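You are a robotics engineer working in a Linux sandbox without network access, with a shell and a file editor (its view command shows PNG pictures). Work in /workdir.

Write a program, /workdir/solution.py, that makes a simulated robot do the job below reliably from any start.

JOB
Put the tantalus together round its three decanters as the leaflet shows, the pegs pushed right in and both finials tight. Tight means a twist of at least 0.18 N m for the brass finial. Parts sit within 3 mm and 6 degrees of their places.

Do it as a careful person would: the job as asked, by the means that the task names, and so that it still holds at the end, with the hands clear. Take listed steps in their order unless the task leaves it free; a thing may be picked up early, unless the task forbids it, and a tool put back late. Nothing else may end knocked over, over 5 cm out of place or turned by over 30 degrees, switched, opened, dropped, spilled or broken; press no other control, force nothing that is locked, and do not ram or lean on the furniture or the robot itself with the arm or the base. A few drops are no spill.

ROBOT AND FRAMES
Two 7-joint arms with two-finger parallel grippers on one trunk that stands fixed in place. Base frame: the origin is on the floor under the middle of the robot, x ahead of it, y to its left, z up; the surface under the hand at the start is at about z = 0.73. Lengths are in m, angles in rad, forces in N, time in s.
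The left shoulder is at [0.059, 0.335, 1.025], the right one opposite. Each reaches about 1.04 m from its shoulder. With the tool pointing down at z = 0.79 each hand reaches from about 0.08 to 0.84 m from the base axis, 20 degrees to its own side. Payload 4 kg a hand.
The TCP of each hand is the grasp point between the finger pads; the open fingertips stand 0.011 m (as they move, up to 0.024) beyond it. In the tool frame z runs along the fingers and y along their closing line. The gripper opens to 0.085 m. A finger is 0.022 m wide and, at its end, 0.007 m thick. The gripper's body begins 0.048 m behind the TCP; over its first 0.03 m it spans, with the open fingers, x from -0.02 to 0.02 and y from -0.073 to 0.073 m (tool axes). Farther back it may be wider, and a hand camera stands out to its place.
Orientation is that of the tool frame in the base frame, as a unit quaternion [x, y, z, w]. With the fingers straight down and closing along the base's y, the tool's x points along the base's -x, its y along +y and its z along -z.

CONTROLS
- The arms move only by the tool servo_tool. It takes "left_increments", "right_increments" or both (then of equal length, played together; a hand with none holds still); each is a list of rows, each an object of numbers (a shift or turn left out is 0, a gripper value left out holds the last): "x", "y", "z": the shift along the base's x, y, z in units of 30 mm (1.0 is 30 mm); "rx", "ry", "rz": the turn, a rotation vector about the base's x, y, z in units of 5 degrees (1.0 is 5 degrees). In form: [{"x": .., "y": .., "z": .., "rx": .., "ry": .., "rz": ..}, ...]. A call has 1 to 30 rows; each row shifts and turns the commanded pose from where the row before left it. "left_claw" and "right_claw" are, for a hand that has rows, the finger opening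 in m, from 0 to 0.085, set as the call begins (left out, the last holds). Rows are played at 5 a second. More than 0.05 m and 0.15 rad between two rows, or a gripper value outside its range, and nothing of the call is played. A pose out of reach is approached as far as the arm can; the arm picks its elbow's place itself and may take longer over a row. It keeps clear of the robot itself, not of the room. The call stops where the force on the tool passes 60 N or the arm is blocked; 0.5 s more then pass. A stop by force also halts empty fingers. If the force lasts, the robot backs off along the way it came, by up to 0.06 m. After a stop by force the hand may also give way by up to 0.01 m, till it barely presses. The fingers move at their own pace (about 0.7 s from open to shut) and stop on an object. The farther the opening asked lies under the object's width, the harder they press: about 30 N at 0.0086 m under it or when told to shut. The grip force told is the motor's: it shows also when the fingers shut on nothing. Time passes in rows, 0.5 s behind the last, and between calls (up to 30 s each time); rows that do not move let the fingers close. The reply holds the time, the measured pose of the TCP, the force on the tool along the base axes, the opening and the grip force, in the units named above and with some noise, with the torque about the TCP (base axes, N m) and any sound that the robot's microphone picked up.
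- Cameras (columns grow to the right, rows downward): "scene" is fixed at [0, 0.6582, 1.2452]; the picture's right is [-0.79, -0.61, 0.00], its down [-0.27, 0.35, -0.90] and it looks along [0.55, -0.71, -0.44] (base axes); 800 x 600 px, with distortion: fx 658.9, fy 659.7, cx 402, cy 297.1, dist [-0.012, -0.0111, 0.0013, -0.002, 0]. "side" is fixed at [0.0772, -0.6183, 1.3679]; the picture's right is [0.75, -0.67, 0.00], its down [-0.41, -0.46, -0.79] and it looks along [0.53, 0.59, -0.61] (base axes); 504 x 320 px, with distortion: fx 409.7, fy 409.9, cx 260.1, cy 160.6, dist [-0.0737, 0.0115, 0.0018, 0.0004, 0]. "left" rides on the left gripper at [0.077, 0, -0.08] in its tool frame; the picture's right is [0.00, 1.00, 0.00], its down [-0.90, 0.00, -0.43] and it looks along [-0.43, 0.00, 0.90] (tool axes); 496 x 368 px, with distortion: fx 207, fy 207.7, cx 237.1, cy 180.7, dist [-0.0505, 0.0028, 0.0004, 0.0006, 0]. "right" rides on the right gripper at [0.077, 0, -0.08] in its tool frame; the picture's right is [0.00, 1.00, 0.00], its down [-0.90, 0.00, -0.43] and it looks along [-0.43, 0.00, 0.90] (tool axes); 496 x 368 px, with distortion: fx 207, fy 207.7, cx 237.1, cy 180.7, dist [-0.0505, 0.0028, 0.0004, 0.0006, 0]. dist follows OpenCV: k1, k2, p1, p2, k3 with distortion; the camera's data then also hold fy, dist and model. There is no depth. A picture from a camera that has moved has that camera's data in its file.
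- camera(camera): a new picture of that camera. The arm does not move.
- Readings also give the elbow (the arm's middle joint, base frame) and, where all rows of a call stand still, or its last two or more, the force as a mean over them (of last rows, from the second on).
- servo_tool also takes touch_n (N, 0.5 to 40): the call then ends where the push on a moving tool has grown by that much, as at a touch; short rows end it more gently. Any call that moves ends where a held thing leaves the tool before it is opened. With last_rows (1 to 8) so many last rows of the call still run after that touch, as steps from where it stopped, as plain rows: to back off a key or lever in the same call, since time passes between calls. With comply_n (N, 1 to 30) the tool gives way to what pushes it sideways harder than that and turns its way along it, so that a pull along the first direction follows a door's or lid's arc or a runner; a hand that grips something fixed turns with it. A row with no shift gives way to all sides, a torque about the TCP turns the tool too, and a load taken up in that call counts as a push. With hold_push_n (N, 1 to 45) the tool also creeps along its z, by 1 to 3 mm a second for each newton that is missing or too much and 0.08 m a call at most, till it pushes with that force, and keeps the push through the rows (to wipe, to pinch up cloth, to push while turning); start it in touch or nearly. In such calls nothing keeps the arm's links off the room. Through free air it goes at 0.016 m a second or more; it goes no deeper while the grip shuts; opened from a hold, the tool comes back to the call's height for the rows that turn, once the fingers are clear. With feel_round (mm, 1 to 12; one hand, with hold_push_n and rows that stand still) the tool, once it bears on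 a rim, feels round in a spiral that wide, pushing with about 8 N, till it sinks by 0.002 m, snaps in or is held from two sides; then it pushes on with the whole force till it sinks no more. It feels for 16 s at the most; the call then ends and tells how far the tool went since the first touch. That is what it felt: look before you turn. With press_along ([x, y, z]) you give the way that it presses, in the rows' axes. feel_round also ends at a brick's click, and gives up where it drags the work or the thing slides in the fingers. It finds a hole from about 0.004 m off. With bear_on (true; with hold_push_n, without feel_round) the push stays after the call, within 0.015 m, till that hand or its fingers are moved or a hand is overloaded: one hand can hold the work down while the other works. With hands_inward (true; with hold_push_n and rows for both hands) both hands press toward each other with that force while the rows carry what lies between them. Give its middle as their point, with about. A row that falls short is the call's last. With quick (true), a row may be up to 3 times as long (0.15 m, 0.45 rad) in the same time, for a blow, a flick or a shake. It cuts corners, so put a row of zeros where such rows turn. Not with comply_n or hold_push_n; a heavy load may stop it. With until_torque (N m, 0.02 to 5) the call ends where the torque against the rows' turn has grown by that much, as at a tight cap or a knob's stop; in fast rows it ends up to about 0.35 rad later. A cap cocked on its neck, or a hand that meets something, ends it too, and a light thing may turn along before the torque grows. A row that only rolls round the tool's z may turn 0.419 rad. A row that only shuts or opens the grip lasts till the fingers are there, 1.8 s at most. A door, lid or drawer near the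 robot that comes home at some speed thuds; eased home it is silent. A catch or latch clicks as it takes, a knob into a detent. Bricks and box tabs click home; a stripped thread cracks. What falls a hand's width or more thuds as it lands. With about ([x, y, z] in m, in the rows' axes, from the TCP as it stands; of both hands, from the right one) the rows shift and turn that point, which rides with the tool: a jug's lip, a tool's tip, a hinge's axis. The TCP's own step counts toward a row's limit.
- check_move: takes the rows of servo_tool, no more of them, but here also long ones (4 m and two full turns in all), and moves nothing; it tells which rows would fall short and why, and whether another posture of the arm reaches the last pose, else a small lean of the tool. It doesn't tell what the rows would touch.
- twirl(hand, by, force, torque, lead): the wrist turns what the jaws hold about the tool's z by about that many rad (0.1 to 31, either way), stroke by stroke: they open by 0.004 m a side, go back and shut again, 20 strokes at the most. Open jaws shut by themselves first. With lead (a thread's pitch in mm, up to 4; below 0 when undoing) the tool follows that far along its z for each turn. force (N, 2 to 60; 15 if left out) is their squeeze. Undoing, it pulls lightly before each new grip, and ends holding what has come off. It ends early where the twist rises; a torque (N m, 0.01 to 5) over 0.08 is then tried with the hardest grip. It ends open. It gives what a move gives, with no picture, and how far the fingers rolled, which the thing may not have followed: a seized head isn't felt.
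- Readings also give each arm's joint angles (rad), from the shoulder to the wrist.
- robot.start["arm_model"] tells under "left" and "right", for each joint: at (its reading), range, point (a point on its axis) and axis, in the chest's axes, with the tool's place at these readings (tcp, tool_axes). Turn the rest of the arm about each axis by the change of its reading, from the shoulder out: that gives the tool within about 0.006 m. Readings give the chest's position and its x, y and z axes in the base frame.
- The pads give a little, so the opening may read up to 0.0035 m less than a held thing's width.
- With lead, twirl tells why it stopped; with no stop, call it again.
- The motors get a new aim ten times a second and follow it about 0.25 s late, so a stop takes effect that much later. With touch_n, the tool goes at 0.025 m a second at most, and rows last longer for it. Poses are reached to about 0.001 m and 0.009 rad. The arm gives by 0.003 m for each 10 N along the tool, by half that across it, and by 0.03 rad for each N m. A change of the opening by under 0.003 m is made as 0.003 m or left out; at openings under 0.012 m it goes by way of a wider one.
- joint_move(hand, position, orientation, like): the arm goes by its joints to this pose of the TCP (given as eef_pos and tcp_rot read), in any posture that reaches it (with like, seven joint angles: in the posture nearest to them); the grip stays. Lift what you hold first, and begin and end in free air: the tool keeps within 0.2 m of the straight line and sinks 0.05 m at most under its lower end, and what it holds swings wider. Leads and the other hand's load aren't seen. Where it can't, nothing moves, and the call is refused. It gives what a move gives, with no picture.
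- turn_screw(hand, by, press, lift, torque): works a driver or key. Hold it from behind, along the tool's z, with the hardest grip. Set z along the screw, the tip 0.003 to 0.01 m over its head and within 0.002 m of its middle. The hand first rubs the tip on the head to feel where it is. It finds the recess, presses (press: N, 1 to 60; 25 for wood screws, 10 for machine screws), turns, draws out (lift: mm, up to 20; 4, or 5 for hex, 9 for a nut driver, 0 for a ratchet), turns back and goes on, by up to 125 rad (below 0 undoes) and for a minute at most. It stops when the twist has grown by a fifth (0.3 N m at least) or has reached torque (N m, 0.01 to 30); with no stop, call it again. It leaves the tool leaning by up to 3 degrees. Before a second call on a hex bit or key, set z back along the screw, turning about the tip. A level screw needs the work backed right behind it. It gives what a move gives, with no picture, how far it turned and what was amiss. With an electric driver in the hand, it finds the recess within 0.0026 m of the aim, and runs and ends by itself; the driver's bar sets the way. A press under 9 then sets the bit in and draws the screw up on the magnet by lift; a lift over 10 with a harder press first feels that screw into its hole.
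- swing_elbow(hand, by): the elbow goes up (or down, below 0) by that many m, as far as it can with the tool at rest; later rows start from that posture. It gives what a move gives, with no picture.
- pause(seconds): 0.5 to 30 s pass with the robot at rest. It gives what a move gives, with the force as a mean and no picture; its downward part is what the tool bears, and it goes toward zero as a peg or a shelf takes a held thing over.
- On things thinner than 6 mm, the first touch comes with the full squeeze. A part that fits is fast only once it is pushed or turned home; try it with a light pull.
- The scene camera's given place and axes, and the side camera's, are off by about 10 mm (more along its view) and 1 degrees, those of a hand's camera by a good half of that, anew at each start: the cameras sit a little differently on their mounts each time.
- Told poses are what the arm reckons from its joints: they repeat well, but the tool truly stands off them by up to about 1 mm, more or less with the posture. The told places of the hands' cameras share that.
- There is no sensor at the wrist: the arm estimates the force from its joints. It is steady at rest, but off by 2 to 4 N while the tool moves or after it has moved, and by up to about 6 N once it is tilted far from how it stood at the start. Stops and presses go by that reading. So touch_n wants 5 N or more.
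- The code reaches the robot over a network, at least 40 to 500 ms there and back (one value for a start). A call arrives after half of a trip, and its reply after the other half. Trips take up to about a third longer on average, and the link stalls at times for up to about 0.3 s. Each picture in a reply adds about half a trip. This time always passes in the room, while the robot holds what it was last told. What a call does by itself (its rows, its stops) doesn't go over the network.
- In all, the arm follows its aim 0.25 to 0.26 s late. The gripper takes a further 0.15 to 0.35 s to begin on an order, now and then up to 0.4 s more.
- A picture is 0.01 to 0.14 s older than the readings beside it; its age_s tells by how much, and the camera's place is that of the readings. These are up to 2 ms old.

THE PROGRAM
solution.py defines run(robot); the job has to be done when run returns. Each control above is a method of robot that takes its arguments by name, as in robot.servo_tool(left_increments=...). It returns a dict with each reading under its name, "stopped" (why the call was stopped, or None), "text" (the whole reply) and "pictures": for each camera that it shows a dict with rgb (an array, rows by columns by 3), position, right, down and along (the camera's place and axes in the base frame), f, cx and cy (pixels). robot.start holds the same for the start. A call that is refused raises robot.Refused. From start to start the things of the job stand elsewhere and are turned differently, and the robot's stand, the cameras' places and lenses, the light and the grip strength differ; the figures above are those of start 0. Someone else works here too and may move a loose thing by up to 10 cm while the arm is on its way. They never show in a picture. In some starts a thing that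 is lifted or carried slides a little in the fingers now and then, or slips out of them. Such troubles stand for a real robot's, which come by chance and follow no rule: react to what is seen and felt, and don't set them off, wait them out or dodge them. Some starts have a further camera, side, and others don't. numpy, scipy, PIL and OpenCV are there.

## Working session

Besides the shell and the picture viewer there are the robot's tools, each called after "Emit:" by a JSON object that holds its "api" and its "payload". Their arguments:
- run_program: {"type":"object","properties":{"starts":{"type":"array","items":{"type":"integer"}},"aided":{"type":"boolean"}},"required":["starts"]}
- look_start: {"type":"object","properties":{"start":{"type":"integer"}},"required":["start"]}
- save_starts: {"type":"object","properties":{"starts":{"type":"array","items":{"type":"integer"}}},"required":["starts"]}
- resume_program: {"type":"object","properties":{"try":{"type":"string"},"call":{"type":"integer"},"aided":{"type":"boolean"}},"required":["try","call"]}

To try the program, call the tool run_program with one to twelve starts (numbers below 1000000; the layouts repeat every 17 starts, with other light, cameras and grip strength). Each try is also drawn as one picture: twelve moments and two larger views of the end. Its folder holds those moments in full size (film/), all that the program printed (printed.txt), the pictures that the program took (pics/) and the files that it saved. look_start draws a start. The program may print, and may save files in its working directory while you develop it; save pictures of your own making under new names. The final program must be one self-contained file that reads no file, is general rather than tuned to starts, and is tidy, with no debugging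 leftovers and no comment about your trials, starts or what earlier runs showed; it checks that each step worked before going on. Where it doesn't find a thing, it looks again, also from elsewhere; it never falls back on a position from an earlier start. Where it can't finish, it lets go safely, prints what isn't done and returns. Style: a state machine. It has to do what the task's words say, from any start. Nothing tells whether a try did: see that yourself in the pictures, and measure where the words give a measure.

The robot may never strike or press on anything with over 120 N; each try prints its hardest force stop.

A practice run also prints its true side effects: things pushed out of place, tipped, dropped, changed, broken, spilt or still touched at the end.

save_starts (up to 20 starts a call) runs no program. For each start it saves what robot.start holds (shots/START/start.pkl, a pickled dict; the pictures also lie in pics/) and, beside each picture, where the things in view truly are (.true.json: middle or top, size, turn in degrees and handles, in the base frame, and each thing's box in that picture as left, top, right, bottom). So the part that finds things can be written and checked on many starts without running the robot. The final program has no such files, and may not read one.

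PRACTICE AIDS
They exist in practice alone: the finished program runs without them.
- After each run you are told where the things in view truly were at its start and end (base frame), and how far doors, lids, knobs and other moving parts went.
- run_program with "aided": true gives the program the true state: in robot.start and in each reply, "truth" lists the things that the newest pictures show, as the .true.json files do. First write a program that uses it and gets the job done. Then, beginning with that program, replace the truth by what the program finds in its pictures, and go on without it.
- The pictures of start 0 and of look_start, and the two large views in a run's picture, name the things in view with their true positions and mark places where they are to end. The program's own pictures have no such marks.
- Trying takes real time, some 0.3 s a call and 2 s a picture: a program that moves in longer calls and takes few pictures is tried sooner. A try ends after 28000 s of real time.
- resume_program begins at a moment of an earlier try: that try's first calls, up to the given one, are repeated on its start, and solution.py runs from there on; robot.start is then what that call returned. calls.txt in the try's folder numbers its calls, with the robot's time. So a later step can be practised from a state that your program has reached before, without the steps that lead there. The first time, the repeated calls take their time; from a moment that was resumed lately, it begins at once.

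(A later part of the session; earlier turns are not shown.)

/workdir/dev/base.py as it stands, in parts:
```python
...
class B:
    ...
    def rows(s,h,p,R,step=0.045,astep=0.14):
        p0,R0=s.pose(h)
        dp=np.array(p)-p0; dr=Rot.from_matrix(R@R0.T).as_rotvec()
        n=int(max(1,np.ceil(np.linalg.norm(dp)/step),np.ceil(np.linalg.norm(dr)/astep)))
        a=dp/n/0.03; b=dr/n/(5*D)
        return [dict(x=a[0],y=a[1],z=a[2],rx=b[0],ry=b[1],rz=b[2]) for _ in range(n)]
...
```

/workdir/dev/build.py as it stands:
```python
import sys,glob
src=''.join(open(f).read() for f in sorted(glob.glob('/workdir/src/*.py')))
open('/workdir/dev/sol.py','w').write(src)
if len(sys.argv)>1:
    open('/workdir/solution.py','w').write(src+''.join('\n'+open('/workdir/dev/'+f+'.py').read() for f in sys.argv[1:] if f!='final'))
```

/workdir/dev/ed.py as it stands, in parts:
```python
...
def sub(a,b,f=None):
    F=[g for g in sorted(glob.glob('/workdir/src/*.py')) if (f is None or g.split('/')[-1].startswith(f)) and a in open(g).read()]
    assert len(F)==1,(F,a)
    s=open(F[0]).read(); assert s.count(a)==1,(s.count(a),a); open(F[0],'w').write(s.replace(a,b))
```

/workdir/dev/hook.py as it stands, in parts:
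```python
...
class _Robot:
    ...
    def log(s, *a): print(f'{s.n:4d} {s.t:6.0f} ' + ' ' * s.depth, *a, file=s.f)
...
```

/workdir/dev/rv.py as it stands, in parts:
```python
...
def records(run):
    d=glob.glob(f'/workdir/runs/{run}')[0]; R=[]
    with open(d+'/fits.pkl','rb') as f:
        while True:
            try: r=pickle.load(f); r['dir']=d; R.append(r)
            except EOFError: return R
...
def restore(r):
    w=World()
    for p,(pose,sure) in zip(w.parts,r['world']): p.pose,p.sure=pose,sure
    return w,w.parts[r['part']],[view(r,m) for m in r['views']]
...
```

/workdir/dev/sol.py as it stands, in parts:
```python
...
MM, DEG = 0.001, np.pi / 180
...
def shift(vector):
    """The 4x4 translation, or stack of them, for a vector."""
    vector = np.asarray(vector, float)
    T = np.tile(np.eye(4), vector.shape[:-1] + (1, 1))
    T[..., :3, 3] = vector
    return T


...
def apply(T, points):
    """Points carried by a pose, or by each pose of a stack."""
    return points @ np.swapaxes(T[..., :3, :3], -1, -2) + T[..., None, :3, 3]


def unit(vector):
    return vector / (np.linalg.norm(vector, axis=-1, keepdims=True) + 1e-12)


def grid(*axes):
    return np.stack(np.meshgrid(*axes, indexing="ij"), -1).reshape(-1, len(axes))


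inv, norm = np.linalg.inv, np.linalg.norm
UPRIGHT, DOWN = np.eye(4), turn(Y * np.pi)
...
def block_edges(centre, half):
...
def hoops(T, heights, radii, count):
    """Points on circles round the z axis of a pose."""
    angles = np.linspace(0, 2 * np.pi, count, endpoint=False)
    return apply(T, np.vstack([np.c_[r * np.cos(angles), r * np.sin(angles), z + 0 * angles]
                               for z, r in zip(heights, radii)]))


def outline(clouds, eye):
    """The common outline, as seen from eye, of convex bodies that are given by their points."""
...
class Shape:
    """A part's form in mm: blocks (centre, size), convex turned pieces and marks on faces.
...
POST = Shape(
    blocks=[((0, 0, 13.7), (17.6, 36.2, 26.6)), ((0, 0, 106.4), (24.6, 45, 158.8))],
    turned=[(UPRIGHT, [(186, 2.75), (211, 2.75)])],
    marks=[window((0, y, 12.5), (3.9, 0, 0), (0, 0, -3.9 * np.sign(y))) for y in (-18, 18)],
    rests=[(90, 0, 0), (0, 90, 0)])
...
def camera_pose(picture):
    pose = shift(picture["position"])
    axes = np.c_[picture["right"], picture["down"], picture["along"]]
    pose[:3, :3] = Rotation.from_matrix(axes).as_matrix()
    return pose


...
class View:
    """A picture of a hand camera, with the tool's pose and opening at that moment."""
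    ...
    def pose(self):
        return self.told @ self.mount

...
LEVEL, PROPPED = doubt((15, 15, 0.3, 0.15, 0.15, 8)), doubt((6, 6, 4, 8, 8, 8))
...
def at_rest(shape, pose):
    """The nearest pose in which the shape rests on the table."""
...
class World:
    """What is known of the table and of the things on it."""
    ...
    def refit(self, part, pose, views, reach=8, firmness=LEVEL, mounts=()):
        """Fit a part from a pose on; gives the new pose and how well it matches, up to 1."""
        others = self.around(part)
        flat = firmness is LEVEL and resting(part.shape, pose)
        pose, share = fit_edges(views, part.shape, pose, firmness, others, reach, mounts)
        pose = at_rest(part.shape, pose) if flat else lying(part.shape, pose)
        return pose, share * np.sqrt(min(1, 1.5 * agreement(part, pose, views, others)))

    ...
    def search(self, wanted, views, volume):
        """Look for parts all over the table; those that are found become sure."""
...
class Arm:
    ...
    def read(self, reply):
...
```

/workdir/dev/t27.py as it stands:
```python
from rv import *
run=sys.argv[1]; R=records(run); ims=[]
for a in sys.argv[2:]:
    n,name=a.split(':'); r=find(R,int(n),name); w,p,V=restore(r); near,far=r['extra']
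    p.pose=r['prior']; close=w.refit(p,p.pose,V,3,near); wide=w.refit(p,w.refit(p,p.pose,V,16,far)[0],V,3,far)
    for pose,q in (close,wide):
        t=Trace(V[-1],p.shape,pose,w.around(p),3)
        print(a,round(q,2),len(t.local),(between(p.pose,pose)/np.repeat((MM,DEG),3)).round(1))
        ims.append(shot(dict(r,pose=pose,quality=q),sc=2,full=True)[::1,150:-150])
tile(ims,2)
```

```bash
cd /workdir && python3 - <<'EOF'
import re,glob
for f in sorted(glob.glob('runs/020_start*/log.txt')):
    L=open(f).read().split('\n'); print(f)
    part=None; out=[]
    for i,l in enumerate(L):
        if ' take ' in l: part=l.split('take ')[1].split(' [')[0]
        if l.strip().endswith('insert'):
            n=0; j=i+1
            while j<len(L) and 'cpu' not in L[j]:
                n+=' lower F' in L[j]; j+=1
            out.append(f"{part.replace('decanter','d').replace('stopper','s').replace(' left',' L').replace(' right',' R')}:{n}")
        if ' push ' in l and ('lim 28' in l or 'lim 38' in l or 'lim 21' in l):
            j=i+1; F=[]; g=0
            while '|' in L[j]:
                m=re.findall(r'\[([^\]]*)\]',L[j]); a=[list(map(float,x.split())) for x in m]
                g+=a[0][0]-a[2][0]; F.append(f'{g:.0f}:{-a[1][0]:.0f}'); j+=1
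            k=max(range(len(F)),key=lambda k:float(F[k].split(':')[1])) if F else 0
            print('   ',l.split('push')[1],' '.join(F[:k+1][-9:]),L[j].split(None,2)[2][:40])
    print('  ',', '.join(out))
EOF
```

```text
runs/020_start0/log.txt
     41.1 lim 21 0:10 1:12 -> gone 42.2 False
     28.2 lim 28 9:11 13:11 19:11 23:12 24:16 24:20 24:24 24:25 24:26 STOPPED stopped in row 6 (left hand): th
     24.7 lim 28 12:-1 18:-1 18:4 19:8 19:12 19:16 19:21 19:26 19:30 -> gone 19.0 True
     41.7 lim 21 4:7 10:8 -> gone 43.7 False
     28.9 lim 28 11:7 15:6 22:7 23:12 23:16 23:21 23:23 24:27 23:33 -> gone 23.4 True
   post R:1, post L:1, red d R:1, blue d L:3, blue d L:1, green d L:1, green s L:1, red s L:1, blue s R:1, bar R:2, finial L:1, finial R:5
runs/020_start1/log.txt
     40.3 lim 21 3:5 9:7 -> gone 42.7 False
     28.5 lim 28 7:6 12:8 16:8 21:9 21:14 21:19 22:25 22:28 22:30 -> gone 21.6 True
   post R:6, post R:1
runs/020_start12/log.txt
     40.5 lim 21 3:4 -> gone 41.2 False
     28.8 lim 28 13:2 19:4 22:5 23:10 23:15 23:18 23:21 23:25 23:30 -> gone 23.1 True
     41.5 lim 21 1:5 2:7 4:9 8:10 15:10 21:9 27:10 33:10 39:11 -> gone 42.8 False
     29.6 lim 28 8:10 11:11 16:11 23:9 24:15 23:18 23:22 23:27 23:33 -> gone 23.5 True
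   post R:3, post L:1, red d R:1, blue d L:1, green d L:1, blue s L:1, green s L:1, red s R:0, red s R:0, red s R:1, bar R:1, finial R:1
runs/020_start3/log.txt
   post R:1, post L:10, post L:6
runs/020_start7/log.txt
     41.6 lim 21 4:8 10:8 15:8 22:9 26:9 31:11 37:10 42:12 -> gone 41.7 False
     26.6 lim 28 8:6 11:8 15:9 20:9 21:15 21:18 21:23 21:26 21:30 -> gone 21.3 True
     41.3 lim 21 3:8 9:8 15:10 -> gone 42.2 False
     27.8 lim 28 8:9 13:9 19:9 22:12 22:17 22:20 22:23 23:27 22:32 -> gone 22.5 True
     23.5 lim 38 18:9 18:12 18:15 18:20 18:24 18:28 18:32 18:35 18:38 STOPPED stopped in row 6 (left hand): th
     23.7 lim 28 12:2 17:5 17:8 17:13 18:16 18:21 18:24 18:28 18:33 -> gone 18.0 True
   post R:1, post R:1, red d L:1, blue d L:1, green d L:1, red s R:1, green s R:1, blue s R:1, bar R:0
runs/020_start8/log.txt
     41.0 lim 21 4:6 9:6 15:4 20:6 25:4 31:6 36:7 -> gone 41.7 False
     28.5 lim 28 11:7 16:6 21:7 22:12 22:16 22:21 22:26 22:28 22:32 -> gone 22.2 True
     40.3 lim 21 1:9 4:11 8:11 14:11 19:11 26:12 -> gone 41.6 False
     22.9 lim 28 5:10 10:10 16:11 16:17 16:21 16:24 16:27 17:30 17:31 -> gone 16.6 True
   post R:1, post R:1, red d L:1, blue d L:0, blue d R:0, blue d R:1, green d L:1, blue s R:1, green s R:1, red s R:1, bar R:0, bar R:0, bar R:0, bar R:0, bar R:0, bar R:0, bar R:0, bar R:0
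```

```bash
cd /workdir && cat > dev/ins.py <<'EOF'
import re,glob,sys
def sq(s): return re.sub(r'\s+',' ',s).replace('[ ','[').replace(' ]',']')
for f in sorted(sum((glob.glob(f'/workdir/runs/{a}/log.txt') for a in sys.argv[2:]),[])):
    L=open(f).read().split('\n'); part=None
    for i,l in enumerate(L):
        if ' take ' in l: part=l.split('take ')[1].split(' [')[0]; tk=sq(l.split('-> ')[1])
        if l.strip().endswith('insert'):
            j=i+1; rows=[]; held=host=''
            while j<len(L) and 'cpu' not in L[j]:
                if ' held q' in L[j] and 'err' in L[j]: held=sq(re.search(r'q \S+',L[j])[0]+L[j].split('err')[1])
                elif ('fit plinth' in L[j] or 'host ' in L[j]) and 'err' in L[j]: host=sq(re.search(r'q \S+',L[j])[0]+L[j].split('err')[1].split('tilt')[0])
                if ' lower F' in L[j] and '->' in L[j+1]: rows.append(f"   held {held} | host {host}| {sq(L[j+1].split('->')[1]).split(' F')[0]}")
                j+=1
            if len(rows)>=int(sys.argv[1]): print(f.split('/')[-2],l.split()[0],part,tk); print('\n'.join(rows[:3]+rows[3:][-1:]))
EOF
python3 dev/ins.py 2 '020_start[017]' '020_start12'; python3 dev/ins.py 6 020_start3 | tail -5
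```

```text
020_start0 843 blue decanter left [566. -73. 887. 0. 0. 105.] 
   held q 0.80 [-1.8 3.8 -0.4] tilt 0/5 | host q 0.63 [-1. 27. -0.1] |  [-0.3 -0.4 16.5 0.2 -0.1 -0.]
   held q 0.58 [-2. 7.4 0.1] tilt 0/9 | host q 0.58 [-0.5 37.6 -0.1] |  [-0.2 0. 17.6 -0.3 -0.1 0.]
   held q 0.56 [-2.7 9.1 -0.8] tilt 0/11 | host q 0.50 [-0.3 32.8 -0.1] |  [0. 1.2 17.5 0.5 -0. 0.]
020_start0 1535 bar right [567. -5. 982. -0. -20. 90.] 
   held q 0.54 [-0.3 0.2 0.2] tilt 0/1 yaw -90.4/90.0 | host q 0.43 [-2.1 -0.4 0.7] |  [-0.2 0.5 25. 0.1 -0.2 -0.1]
   held q 0.50 [-0.4 0.2 -0.5] tilt 0/0 yaw -90.5/90.0 | host q 0.43 [-2.1 -0.4 0.7] |  [0.8 0.4 -0.3 0. -0. -0.1]
020_start0 1706 finial right [565. -129. 964. 0. -0. 270.] 
   held q 0.36 [-0.2 0. 0.3] tilt 0/0 | host q None [-0.8 -0.2 0.7] |  [-0.4 0.2 4.9 0.5 0.1 -0.2]
   held q 0.43 [-0.3 0.8 0.5] tilt 0/0 | host q None [-0.8 -0.2 0.7] |  [0.2 0.3 5.3 0.4 -0.2 -0.1]
   held q 0.41 [0.1 0.6 0.8] tilt 0/1 | host q None [-0.8 -0.2 0.7] |  [0.2 1. 5.4 0.3 0.1 -0.]
   held q 0.40 [-0.5 0.3 1.1] tilt 0/0 | host q None [-0.8 -0.2 0.7] |  [-0. 0.4 0.4 -0. -0.3 -0.2]
020_start1 109 post right [701. 70. 843. -0. 90. 171.] 
   held q 0.87 [-1.6 0.8 -0.5] tilt 0/1 yaw 80.7/81.0 | host |  [-0.3 0.3 25.9 0.2 -0.1 -0.]
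   held q 0.87 [-1.6 0.8 -0.7] tilt 0/0 yaw 80.8/81.0 | host |  [0.1 -0.4 25.9 -0.3 -0.1 0.]
   held q 0.90 [-2.1 0.5 -0.3] tilt 0/0 yaw 81.2/81.0 | host |  [0.2 0.4 26.2 0.2 -0. -0.2]
   held q 0.87 [-1.4 1.3 -0.6] tilt 0/1 yaw 80.9/81.0 | host |  [-0.1 0.1 -1. 0.2 -0. 0.1]
020_start12 178 post right [475. 50. 848. 0. 57. 184.] 
   held q 0.49 [-1.1 -1.6 -0.9] tilt 0/1 yaw 94.1/94.0 | host q 0.94 [-0.1 -0.9 -0.1] |  [0.2 0.2 25.6 0.2 -0. 0.3]
   held q 0.54 [-0.7 -1.1 -0.2] tilt 0/1 yaw 94.1/94.0 | host q 0.95 [-0.2 -0.9 -0.1] |  [0.5 0.1 25.9 -0.3 0.1 -0.1]
   held q 0.51 [-0.1 -1.4 -0.8] tilt 0/1 yaw 94.0/94.0 | host q 0.94 [0.1 -0.7 -0.1] |  [-0.8 -0.4 -0.6 0. -0.4 0.]
020_start3 630 post left [514. -211. 847. 0. -65. -2.] 
   held q 0.85 [-4.9 0.8 3.6] tilt 0/0 yaw 88.3/88.0 | host q 0.86 [-1.1 0.8 -0.1] |  [0.4 0.1 29.7 0.1 -0.3 0.1]
   held q 0.82 [-5.3 0.7 2.8] tilt 0/1 yaw 88.2/88.0 | host q 0.87 [-1.1 0.8 -0.1] |  [0. -0.2 29.7 -0.1 -0.4 -0.3]
   held q 0.84 [-4.6 0.7 2.2] tilt 0/0 yaw 88.6/89.0 | host q 0.89 [-1.3 0.8 -0.1] |  [0.7 0.4 29.8 0.3 -0. 0.1]
   held q 0.82 [-4.7 0.6 2.8] tilt 0/1 yaw 88.5/89.0 | host q 0.90 [-1.3 0.8 -0.1] |  [0.3 -0.2 3.1 -0.2 -0.1 -0.1]
```

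```bash
cd /workdir/dev && cp -r ../src /tmp/src_020 && cat ed.py && python3 - <<'EOF'
from ed import sub
# --- rounded post
sub('''    holes (x, y, radius, height of the floor) are sunk into the first block. rests lists how
    the part can lie on a level top, as turns from upright, the usual way first.
    """

    def __init__(self, blocks=(), turned=(), marks=(), holes=(), rests=((0, 0, 0),)):''',
'''    holes (x, y, radius, height of the floor) are sunk into the first block, and the upright
    corners of the last are rounded by fillet. rests lists how the part can lie on a level top,
    as turns from upright: first the usual way, then one that will do for a stop.
    """

    def __init__(self, blocks=(), turned=(), marks=(), holes=(), fillet=0, rests=((0, 0, 0),)):''')
sub('''        self.clouds = [hoops(T, *profile.T, 48) for T, profile in self.turned]
        self.fixed_edges = np.vstack([np.zeros((0, 12)), *marks,
                                      *(block_edges(*block) for block in self.blocks)])
        solids = [np.r_[centre, half, 0] for centre, half in self.blocks]
''','''        self.bodies = [[hoops(T, *profile.T, 48) for T, profile in self.turned]] if turned else []
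        edges = [np.zeros((0, 12)), *marks, *(block_edges(*block) for block in self.blocks)]
        solids = [np.r_[centre, half, 0] for centre, half in self.blocks]
        if fillet:
            (centre, half), solids[-1][6] = self.blocks[-1], fillet * MM
            axes = centre + (half - fillet * MM) * grid((-1, 1), (-1, 1), [0])
            self.bodies.append([np.vstack([hoops(shift(axis), (-half[2], half[2]), [fillet * MM] * 2, 16)
                                           for axis in axes])])
            edges[-1] = edges[-1][abs(edges[-1][:, 5]) < 0.5]
        self.fixed_edges = np.vstack(edges)
''')
sub('''        if not self.clouds:
            return self.fixed_edges
        return np.vstack([self.fixed_edges, outline(self.clouds, eye)])''','''        return np.vstack([self.fixed_edges, *(outline(clouds, eye) for clouds in self.bodies)])''')
sub("((0, 0, 106.4), (24.6, 45, 158.8))],","((0, 0, 106.4), (26, 46, 158.8))],")
sub("for y in (-18, 18)],\n    rests=[(90, 0, 0), (0, 90, 0)])","for y in (-18, 18)],\n    fillet=3, rests=[(90, 0, 0), (0, 90, 0)])")
sub("rests=[(0, 0, 0), (0, 48, 0), (0, 90, 0), (0, 138, 0)])","rests=[(0, 0, 0), (0, 90, 0), (0, 139, 0), (0, 180, 0)])")
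# --- view keeps the load's pose
sub('''    """A picture of a hand camera, with the tool's pose and opening at that moment."""

    def __init__(self, picture, mount, tool, width):
        self.told, self.mount, self.tool = camera_pose(picture), mount, tool
''','''    """A picture of a hand camera, with the tool's pose, opening and load at that moment."""

    def __init__(self, picture, mount, tool, width, load=None):
        self.told, self.mount, self.tool = camera_pose(picture), mount, tool
        self.held = {load: copy.copy(load)}
''')
sub("import functools\n","import copy\nimport functools\n")
sub("        for part in others:\n            if (norm(np.cross(sight","        for part in (self.held.get(other, other) for other in others):\n            if (norm(np.cross(sight")
sub("return View(picture, arm.mount, arm.pose, arm.width)","return View(picture, arm.mount, arm.pose, arm.width, arm.load)")
EOF
cat > t30.py <<'EOF'
from rv import *
import sys
rows=[]
for run in sys.argv[2:]:
    R=records(run)
    for r in R:
        w=World(); name=w.parts[r['part']].name
        if sys.argv[1] not in name or r['kind']!='follow' or not r['truth']: continue
        near,far=r['extra']
        w,p,V=restore(r); p.pose=r['prior']
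        if far[0,0]==LEVEL[0,0]: near=far=LEVEL; kind='free'; p.pose=at_rest(p.shape,p.pose) if abs(p.pose[2,2])<0.1 else p.pose
        else: kind='held' if abs(np.linalg.eigvalsh(far[:3,:3]).max()-1/0.0004**2)<1 else 'slot'
        L=[t for t in r['truth'] if sys.argv[1] in t['name']]
        if not L: continue
        close=w.refit(p,p.pose,V,3,near); wide=w.refit(p,w.refit(p,p.pose,V,16,far)[0],V,3,far)
        c=lambda T: apply(T,p.shape.middle)[0]
        t=min(L,key=lambda t:norm(c(p.pose)-t['centre']))['centre']
        rows.append((run,r['n'],kind,r['quality'],close[1],wide[1],*(norm((c(T)-t)[:2 if kind=='free' else 3])/MM for T in (r['prior'],r['pose'],close[0],wide[0]))))
for kind in ('free','held','slot'):
    A=np.array([r[3:] for r in rows if r[2]==kind])
    if len(A): print(kind,len(A),'q old/close/wide, err prior/old/close/wide: mean',A.mean(0).round(2),'p90',np.percentile(A,90,axis=0).round(2),'min q',A[:,:3].min(0).round(2))
for r in rows:
    if r[5]>r[4]+0.08: print(r[:3],np.round(r[3:],2))
EOF
python3 build.py hook >/dev/null; OMP_NUM_THREADS=1 python3 t30.py post 020_start{0,1,3,7,8,12} 2>&1 | tail -32
```

```text
import glob
def sub(a,b,f=None):
    F=[g for g in sorted(glob.glob('/workdir/src/*.py')) if (f is None or g.split('/')[-1].startswith(f)) and a in open(g).read()]
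    assert len(F)==1,(F,a)
    s=open(F[0]).read(); assert s.count(a)==1,(s.count(a),a); open(F[0],'w').write(s.replace(a,b))
('020_start0', 135, 'slot') [0.93 0.73 0.86 0.72 0.49 1.18 2.99]
('020_start0', 249, 'free') [0.31 0.15 0.24 0.55 0.28 2.69 1.83]
('020_start1', 115, 'held') [0.75 0.84 0.95 0.53 0.92 0.5  1.14]
('020_start3', 251, 'free') [0.68 0.64 0.76 1.35 0.55 0.62 1.49]
('020_start3', 271, 'held') [0.52 0.44 0.52 2.44 2.31 2.38 2.68]
('020_start3', 276, 'held') [0.5  0.43 0.52 1.33 1.26 1.28 2.72]
('020_start3', 284, 'held') [0.59 0.37 0.54 1.67 1.35 1.58 2.11]
('020_start3', 287, 'slot') [0.84 0.74 0.83 2.63 2.3  2.47 3.82]
('020_start3', 377, 'held') [0.79 0.75 0.87 7.   7.02 6.73 3.71]
('020_start3', 379, 'held') [0.82 0.77 0.89 6.94 6.91 6.64 3.4 ]
('020_start3', 389, 'held') [0.75 0.77 0.89 7.15 7.15 6.87 3.93]
('020_start3', 391, 'held') [0.75 0.8  0.91 6.55 6.58 6.2  3.22]
('020_start3', 396, 'held') [0.78 0.68 0.8  6.85 6.82 6.56 3.43]
('020_start3', 401, 'held') [0.72 0.73 0.83 7.24 7.23 6.95 3.76]
('020_start3', 410, 'held') [0.82 0.73 0.89 6.6  6.57 6.38 3.08]
('020_start3', 412, 'held') [0.78 0.7  0.8  6.4  6.39 6.09 2.99]
('020_start3', 456, 'held') [0.85 0.73 0.83 6.26 6.29 5.96 3.15]
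('020_start3', 486, 'held') [0.92 0.74 0.9  6.72 6.64 6.38 6.04]
('020_start3', 634, 'held') [0.85 0.71 0.83 5.59 5.52 5.38 2.8 ]
('020_start3', 639, 'held') [0.85 0.71 0.85 6.24 6.14 6.04 3.63]
('020_start3', 645, 'held') [0.82 0.76 0.85 6.13 6.06 5.91 3.58]
('020_start3', 658, 'held') [0.82 0.75 0.85 6.03 6.06 5.83 3.47]
('020_start3', 686, 'held') [0.87 0.73 0.83 5.56 5.55 5.3  2.45]
('020_start3', 742, 'held') [0.85 0.78 0.87 5.73 5.73 5.49 2.97]
('020_start3', 764, 'held') [1.   0.84 1.   5.52 5.34 5.19 2.08]
('020_start7', 118, 'held') [0.53 0.39 0.49 1.74 1.59 2.04 3.08]
('020_start7', 140, 'held') [0.65 0.48 0.61 1.07 1.02 1.74 2.52]
('020_start7', 276, 'held') [0.59 0.57 0.73 0.55 0.56 1.5  4.65]
('020_start7', 281, 'held') [0.54 0.55 0.7  0.52 0.6  1.18 4.6 ]
('020_start7', 286, 'held') [0.61 0.56 0.68 0.61 0.57 1.43 3.5 ]
('020_start8', 121, 'free') [0.71 0.62 0.74 0.44 0.73 1.3  1.97]
('020_start12', 184, 'held') [0.56 0.34 0.42 1.5  1.6  1.96 2.68]
```

```bash
cd /workdir/dev && OMP_NUM_THREADS=1 python3 t30.py post 020_start{0,1,7,8,12} 2>&1 | head -3; OMP_NUM_THREADS=1 python3 t27.py 020_start7 276:post; cp ../view/a.png /tmp/a1.png;  OMP_NUM_THREADS=1 python3 t27.py 020_start3 340:post; python3 -c "
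import cv2,numpy as np
a=cv2.imread('/tmp/a1.png'); b=cv2.imread('/workdir/view/a.png')
cv2.imwrite('/workdir/view/a.png',np.hstack([a[:,200:500],a[:,892:1192],b[:,200:500],b[:,892:1192]]))"
```

```text
free 38 q old/close/wide, err prior/old/close/wide: mean [0.74 0.71 0.72 0.96 1.   1.51 1.58] p90 [0.84 0.83 0.84 1.64 1.65 2.56 2.91] min q [0.31 0.15 0.24]
held 65 q old/close/wide, err prior/old/close/wide: mean [0.74 0.7  0.72 1.42 1.47 1.51 1.77] p90 [0.9  0.91 0.89 2.16 2.21 2.34 2.89] min q [0.47 0.31 0.33]
slot 10 q old/close/wide, err prior/old/close/wide: mean [0.86 0.84 0.86 1.17 1.01 1.31 1.98] p90 [0.94 0.93 0.92 1.54 1.32 1.56 3.02] min q [0.75 0.72 0.76]
276:post 0.57 81 [ 0.1  0.2 -1.   0.1 -0.1 -0.1]
276:post 0.73 77 [-5.2 -0.2 -1.4 -0.2  0.6 -0.3]
340:post 0.89 47 [ 0.8  0.6  1.   0.2 -0.3 -0.1]
340:post 0.87 46 [-0.7  0.7  2.2  0.2 -0.9 -0.1]
```

View /workdir/view/a.png

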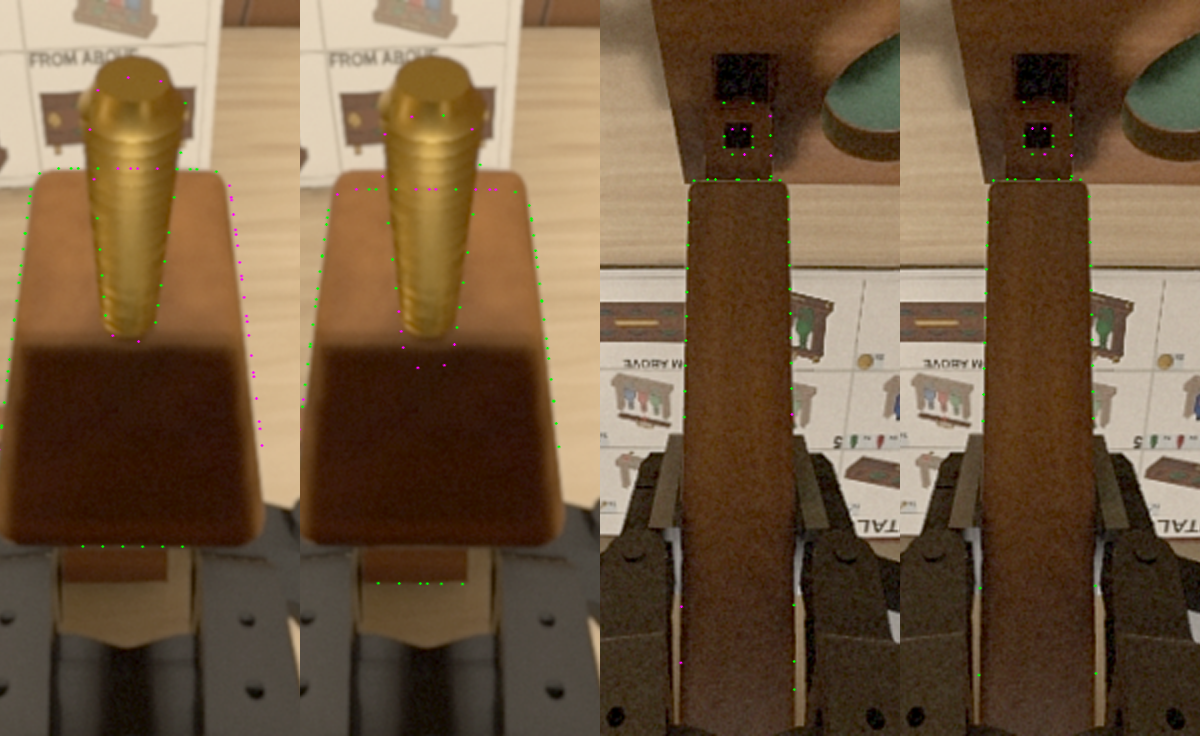

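```bash
cd /workdir/dev && python3 - <<'EOF'
from ed import sub
sub('''are sunk into the first block, and the upright
    corners of the last are rounded by fillet. rests lists''','''are sunk into the first block, and the edges
    of the last are rounded by fillet. rests lists''')
sub('''        self.bodies = [[hoops(T, *profile.T, 48) for T, profile in self.turned]] if turned else []
        edges = [np.zeros((0, 12)), *marks, *(block_edges(*block) for block in self.blocks)]
        solids = [np.r_[centre, half, 0] for centre, half in self.blocks]
        if fillet:
            (centre, half), solids[-1][6] = self.blocks[-1], fillet * MM
            axes = centre + (half - fillet * MM) * grid((-1, 1), (-1, 1), [0])
            self.bodies.append([np.vstack([hoops(shift(axis), (-half[2], half[2]), [fillet * MM] * 2, 16)
                                           for axis in axes])])
            edges[-1] = edges[-1][abs(edges[-1][:, 5]) < 0.5]
        self.fixed_edges = np.vstack(edges)
''','''        self.clouds = [hoops(T, *profile.T, 48) for T, profile in self.turned]
        edges = [np.zeros((0, 12)), *marks, *(block_edges(*block) for block in self.blocks)]
        self.fixed_edges = np.vstack(edges)
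        self.fillets = np.zeros((len(self.fixed_edges), 1))
        self.fillets[-len(edges[-1]):] = fillet * MM
        solids = [np.r_[centre, half, 0] for centre, half in self.blocks]
''')
sub('''        return np.vstack([self.fixed_edges, *(outline(clouds, eye) for clouds in self.bodies)])''',
'''        edges = rounded(self.fixed_edges, self.fillets, eye)
        return np.vstack([edges, outline(self.clouds, eye)]) if self.clouds else edges''')
sub('''def window(centre, u, v):''','''def rounded(edges, radii, eye):
    """Edge samples moved to where they show to an eye once the edges are rounded."""
    out = edges[:, 6:9] + edges[:, 9:12]
    axes = edges[:, :3] - radii * out
    grazing = unit(np.cross(edges[:, 3:6], eye - axes))
    side = (grazing * out).sum(1, keepdims=True)
    normals = np.where(abs(side) > 1, grazing * np.sign(side), unit(out))
    return np.c_[axes + radii * normals, edges[:, 3:]]


def window(centre, u, v):''')
sub("((0, 0, 106.4), (26, 46, 158.8))],","((0, 0, 106.4), (26, 46, 160))],")
sub("fillet=3, rests","fillet=2.5, rests")
EOF
python3 build.py hook >/dev/null; cat > t31.py <<'EOF'
from rv import *
cases=[]
for run in ['020_start%d'%k for k in (0,1,3,7,8,12)]:
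    R=records(run); last=-99
    for r in R:
        w=World(); name=w.parts[r['part']].name
        if name!='post' or r['kind']!='follow' or not r['truth'] or r['n']<last+4 or (run[-1]=='3' and 345<r['n']<770): continue
        last=r['n']; near,far=r['extra']; w,p,V=restore(r)
        L=[t for t in r['truth'] if 'post' in t['name']]
        if not L: continue
        t=min(L,key=lambda t:norm(apply(r['prior'],POST.middle)[0]-t['centre']))['centre']
        free=far[0,0]==LEVEL[0,0]
        cases.append((free,w,p,V,r['prior'],LEVEL if free else far,np.array(t)))
print(len(cases))
def shape(a=26,b=46,z0=26.4,z1=186.4,f=2.5,top=211,sr=2.75,ta=17.6,tb=36.2,hz=12.5):
    return Shape(blocks=[((0,0,13.7),(ta,tb,26.6)),((0,0,(z0+z1)/2),(a,b,z1-z0))],turned=[(UPRIGHT,[(186,sr),(top,sr)])],
      marks=[window((0,y,hz),(3.9,0,0),(0,0,-3.9*np.sign(y))) for y in (-18,18)],fillet=f,rests=[(90,0,0),(0,90,0)])
def ev(**k):
    S=shape(**k); out=[]
    for free,w,p,V,prior,far,t in cases:
        p.shape=S; P=at_rest(S,prior) if free else prior
        pose,q=w.refit(p,w.refit(p,P,V,8,far)[0],V,3,far); e=apply(pose,Z*0.1055)[0]-t
        out.append((free,q,norm(e[:2 if free else 3])/MM))
    A=np.array(out); print(k,*[(A[A[:,0]==f,1].mean().round(3),A[A[:,0]==f,2].mean().round(2),np.percentile(A[A[:,0]==f,2],90).round(2)) for f in (1,0)],flush=True)
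np.set_printoptions(legacy='1.25',precision=3)
for k in eval(sys.argv[1]): ev(**k)
EOF
OMP_NUM_THREADS=1 python3 t31.py "[dict(a=24.6,b=45,z0=27,z1=185.8,f=0),{},dict(f=2),dict(f=3),dict(a=25.6),dict(a=25.3,f=2),dict(b=45.5),dict(z1=187),dict(z1=186),dict(z0=26),dict(z0=27),dict(sr=3),dict(top=210),dict(top=212)]"
```

```text
108
{'a': 24.6, 'b': 45, 'z0': 27, 'z1': 185.8, 'f': 0} (0.738, 0.97, 1.78) (0.733, 2.27, 3.85)
{} (0.765, 0.98, 1.84) (0.764, 1.33, 2.31)
{'f': 2} (0.757, 1.06, 1.83) (0.757, 1.65, 2.44)
{'f': 3} (0.756, 0.93, 1.95) (0.763, 1.24, 1.98)
{'a': 25.6} (0.753, 0.95, 1.85) (0.763, 1.55, 2.42)
{'a': 25.3, 'f': 2} (0.748, 0.97, 1.85) (0.754, 1.81, 2.85)
{'b': 45.5} (0.761, 0.96, 1.89) (0.758, 1.3, 2.23)
{'z1': 187} (0.754, 1.24, 2.14) (0.756, 1.61, 2.96)
{'z1': 186} (0.767, 0.94, 1.86) (0.766, 1.17, 2.23)
{'z0': 26} (0.766, 0.98, 1.87) (0.766, 1.37, 2.17)
{'z0': 27} (0.778, 0.97, 1.97) (0.769, 1.32, 2.21)
{'sr': 3} (0.756, 0.95, 1.79) (0.764, 1.21, 1.98)
{'top': 210} (0.769, 0.99, 1.79) (0.763, 1.28, 2.25)
{'top': 212} (0.755, 1.01, 1.87) (0.764, 1.3, 2.28)
```

```bash
cd /workdir/dev && OMP_NUM_THREADS=1 python3 t31.py "[dict(z0=27,z1=186,**k) for k in [{},dict(f=3),dict(f=2.8,sr=3),dict(f=2.8,sr=3,top=210),dict(f=2.8,top=210,ta=18,tb=36),dict(f=2.8,top=210,hz=12),dict(f=2.8,top=210,hz=13),dict(f=2.8,top=210,a=26.3),dict(f=2.8,top=209)]]"
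```

```text
108
{'z0': 27, 'z1': 186} (0.779, 0.92, 1.95) (0.774, 1.15, 2.18)
{'z0': 27, 'z1': 186, 'f': 3} (0.775, 0.93, 1.88) (0.768, 1.08, 2.09)
{'z0': 27, 'z1': 186, 'f': 2.8, 'sr': 3} (0.766, 0.88, 1.89) (0.767, 1.04, 2.1)
{'z0': 27, 'z1': 186, 'f': 2.8, 'sr': 3, 'top': 210} (0.766, 0.93, 1.89) (0.768, 1.09, 2.14)
{'z0': 27, 'z1': 186, 'f': 2.8, 'top': 210, 'ta': 18, 'tb': 36} (0.784, 0.95, 1.89) (0.773, 1.22, 2.18)
{'z0': 27, 'z1': 186, 'f': 2.8, 'top': 210, 'hz': 12} (0.784, 0.97, 1.9) (0.774, 1.21, 2.07)
{'z0': 27, 'z1': 186, 'f': 2.8, 'top': 210, 'hz': 13} (0.776, 0.96, 1.76) (0.771, 1.25, 2.18)
{'z0': 27, 'z1': 186, 'f': 2.8, 'top': 210, 'a': 26.3} (0.767, 0.97, 1.92) (0.761, 1.21, 2.03)
{'z0': 27, 'z1': 186, 'f': 2.8, 'top': 209} (0.783, 0.94, 1.8) (0.762, 1.12, 2.18)
```

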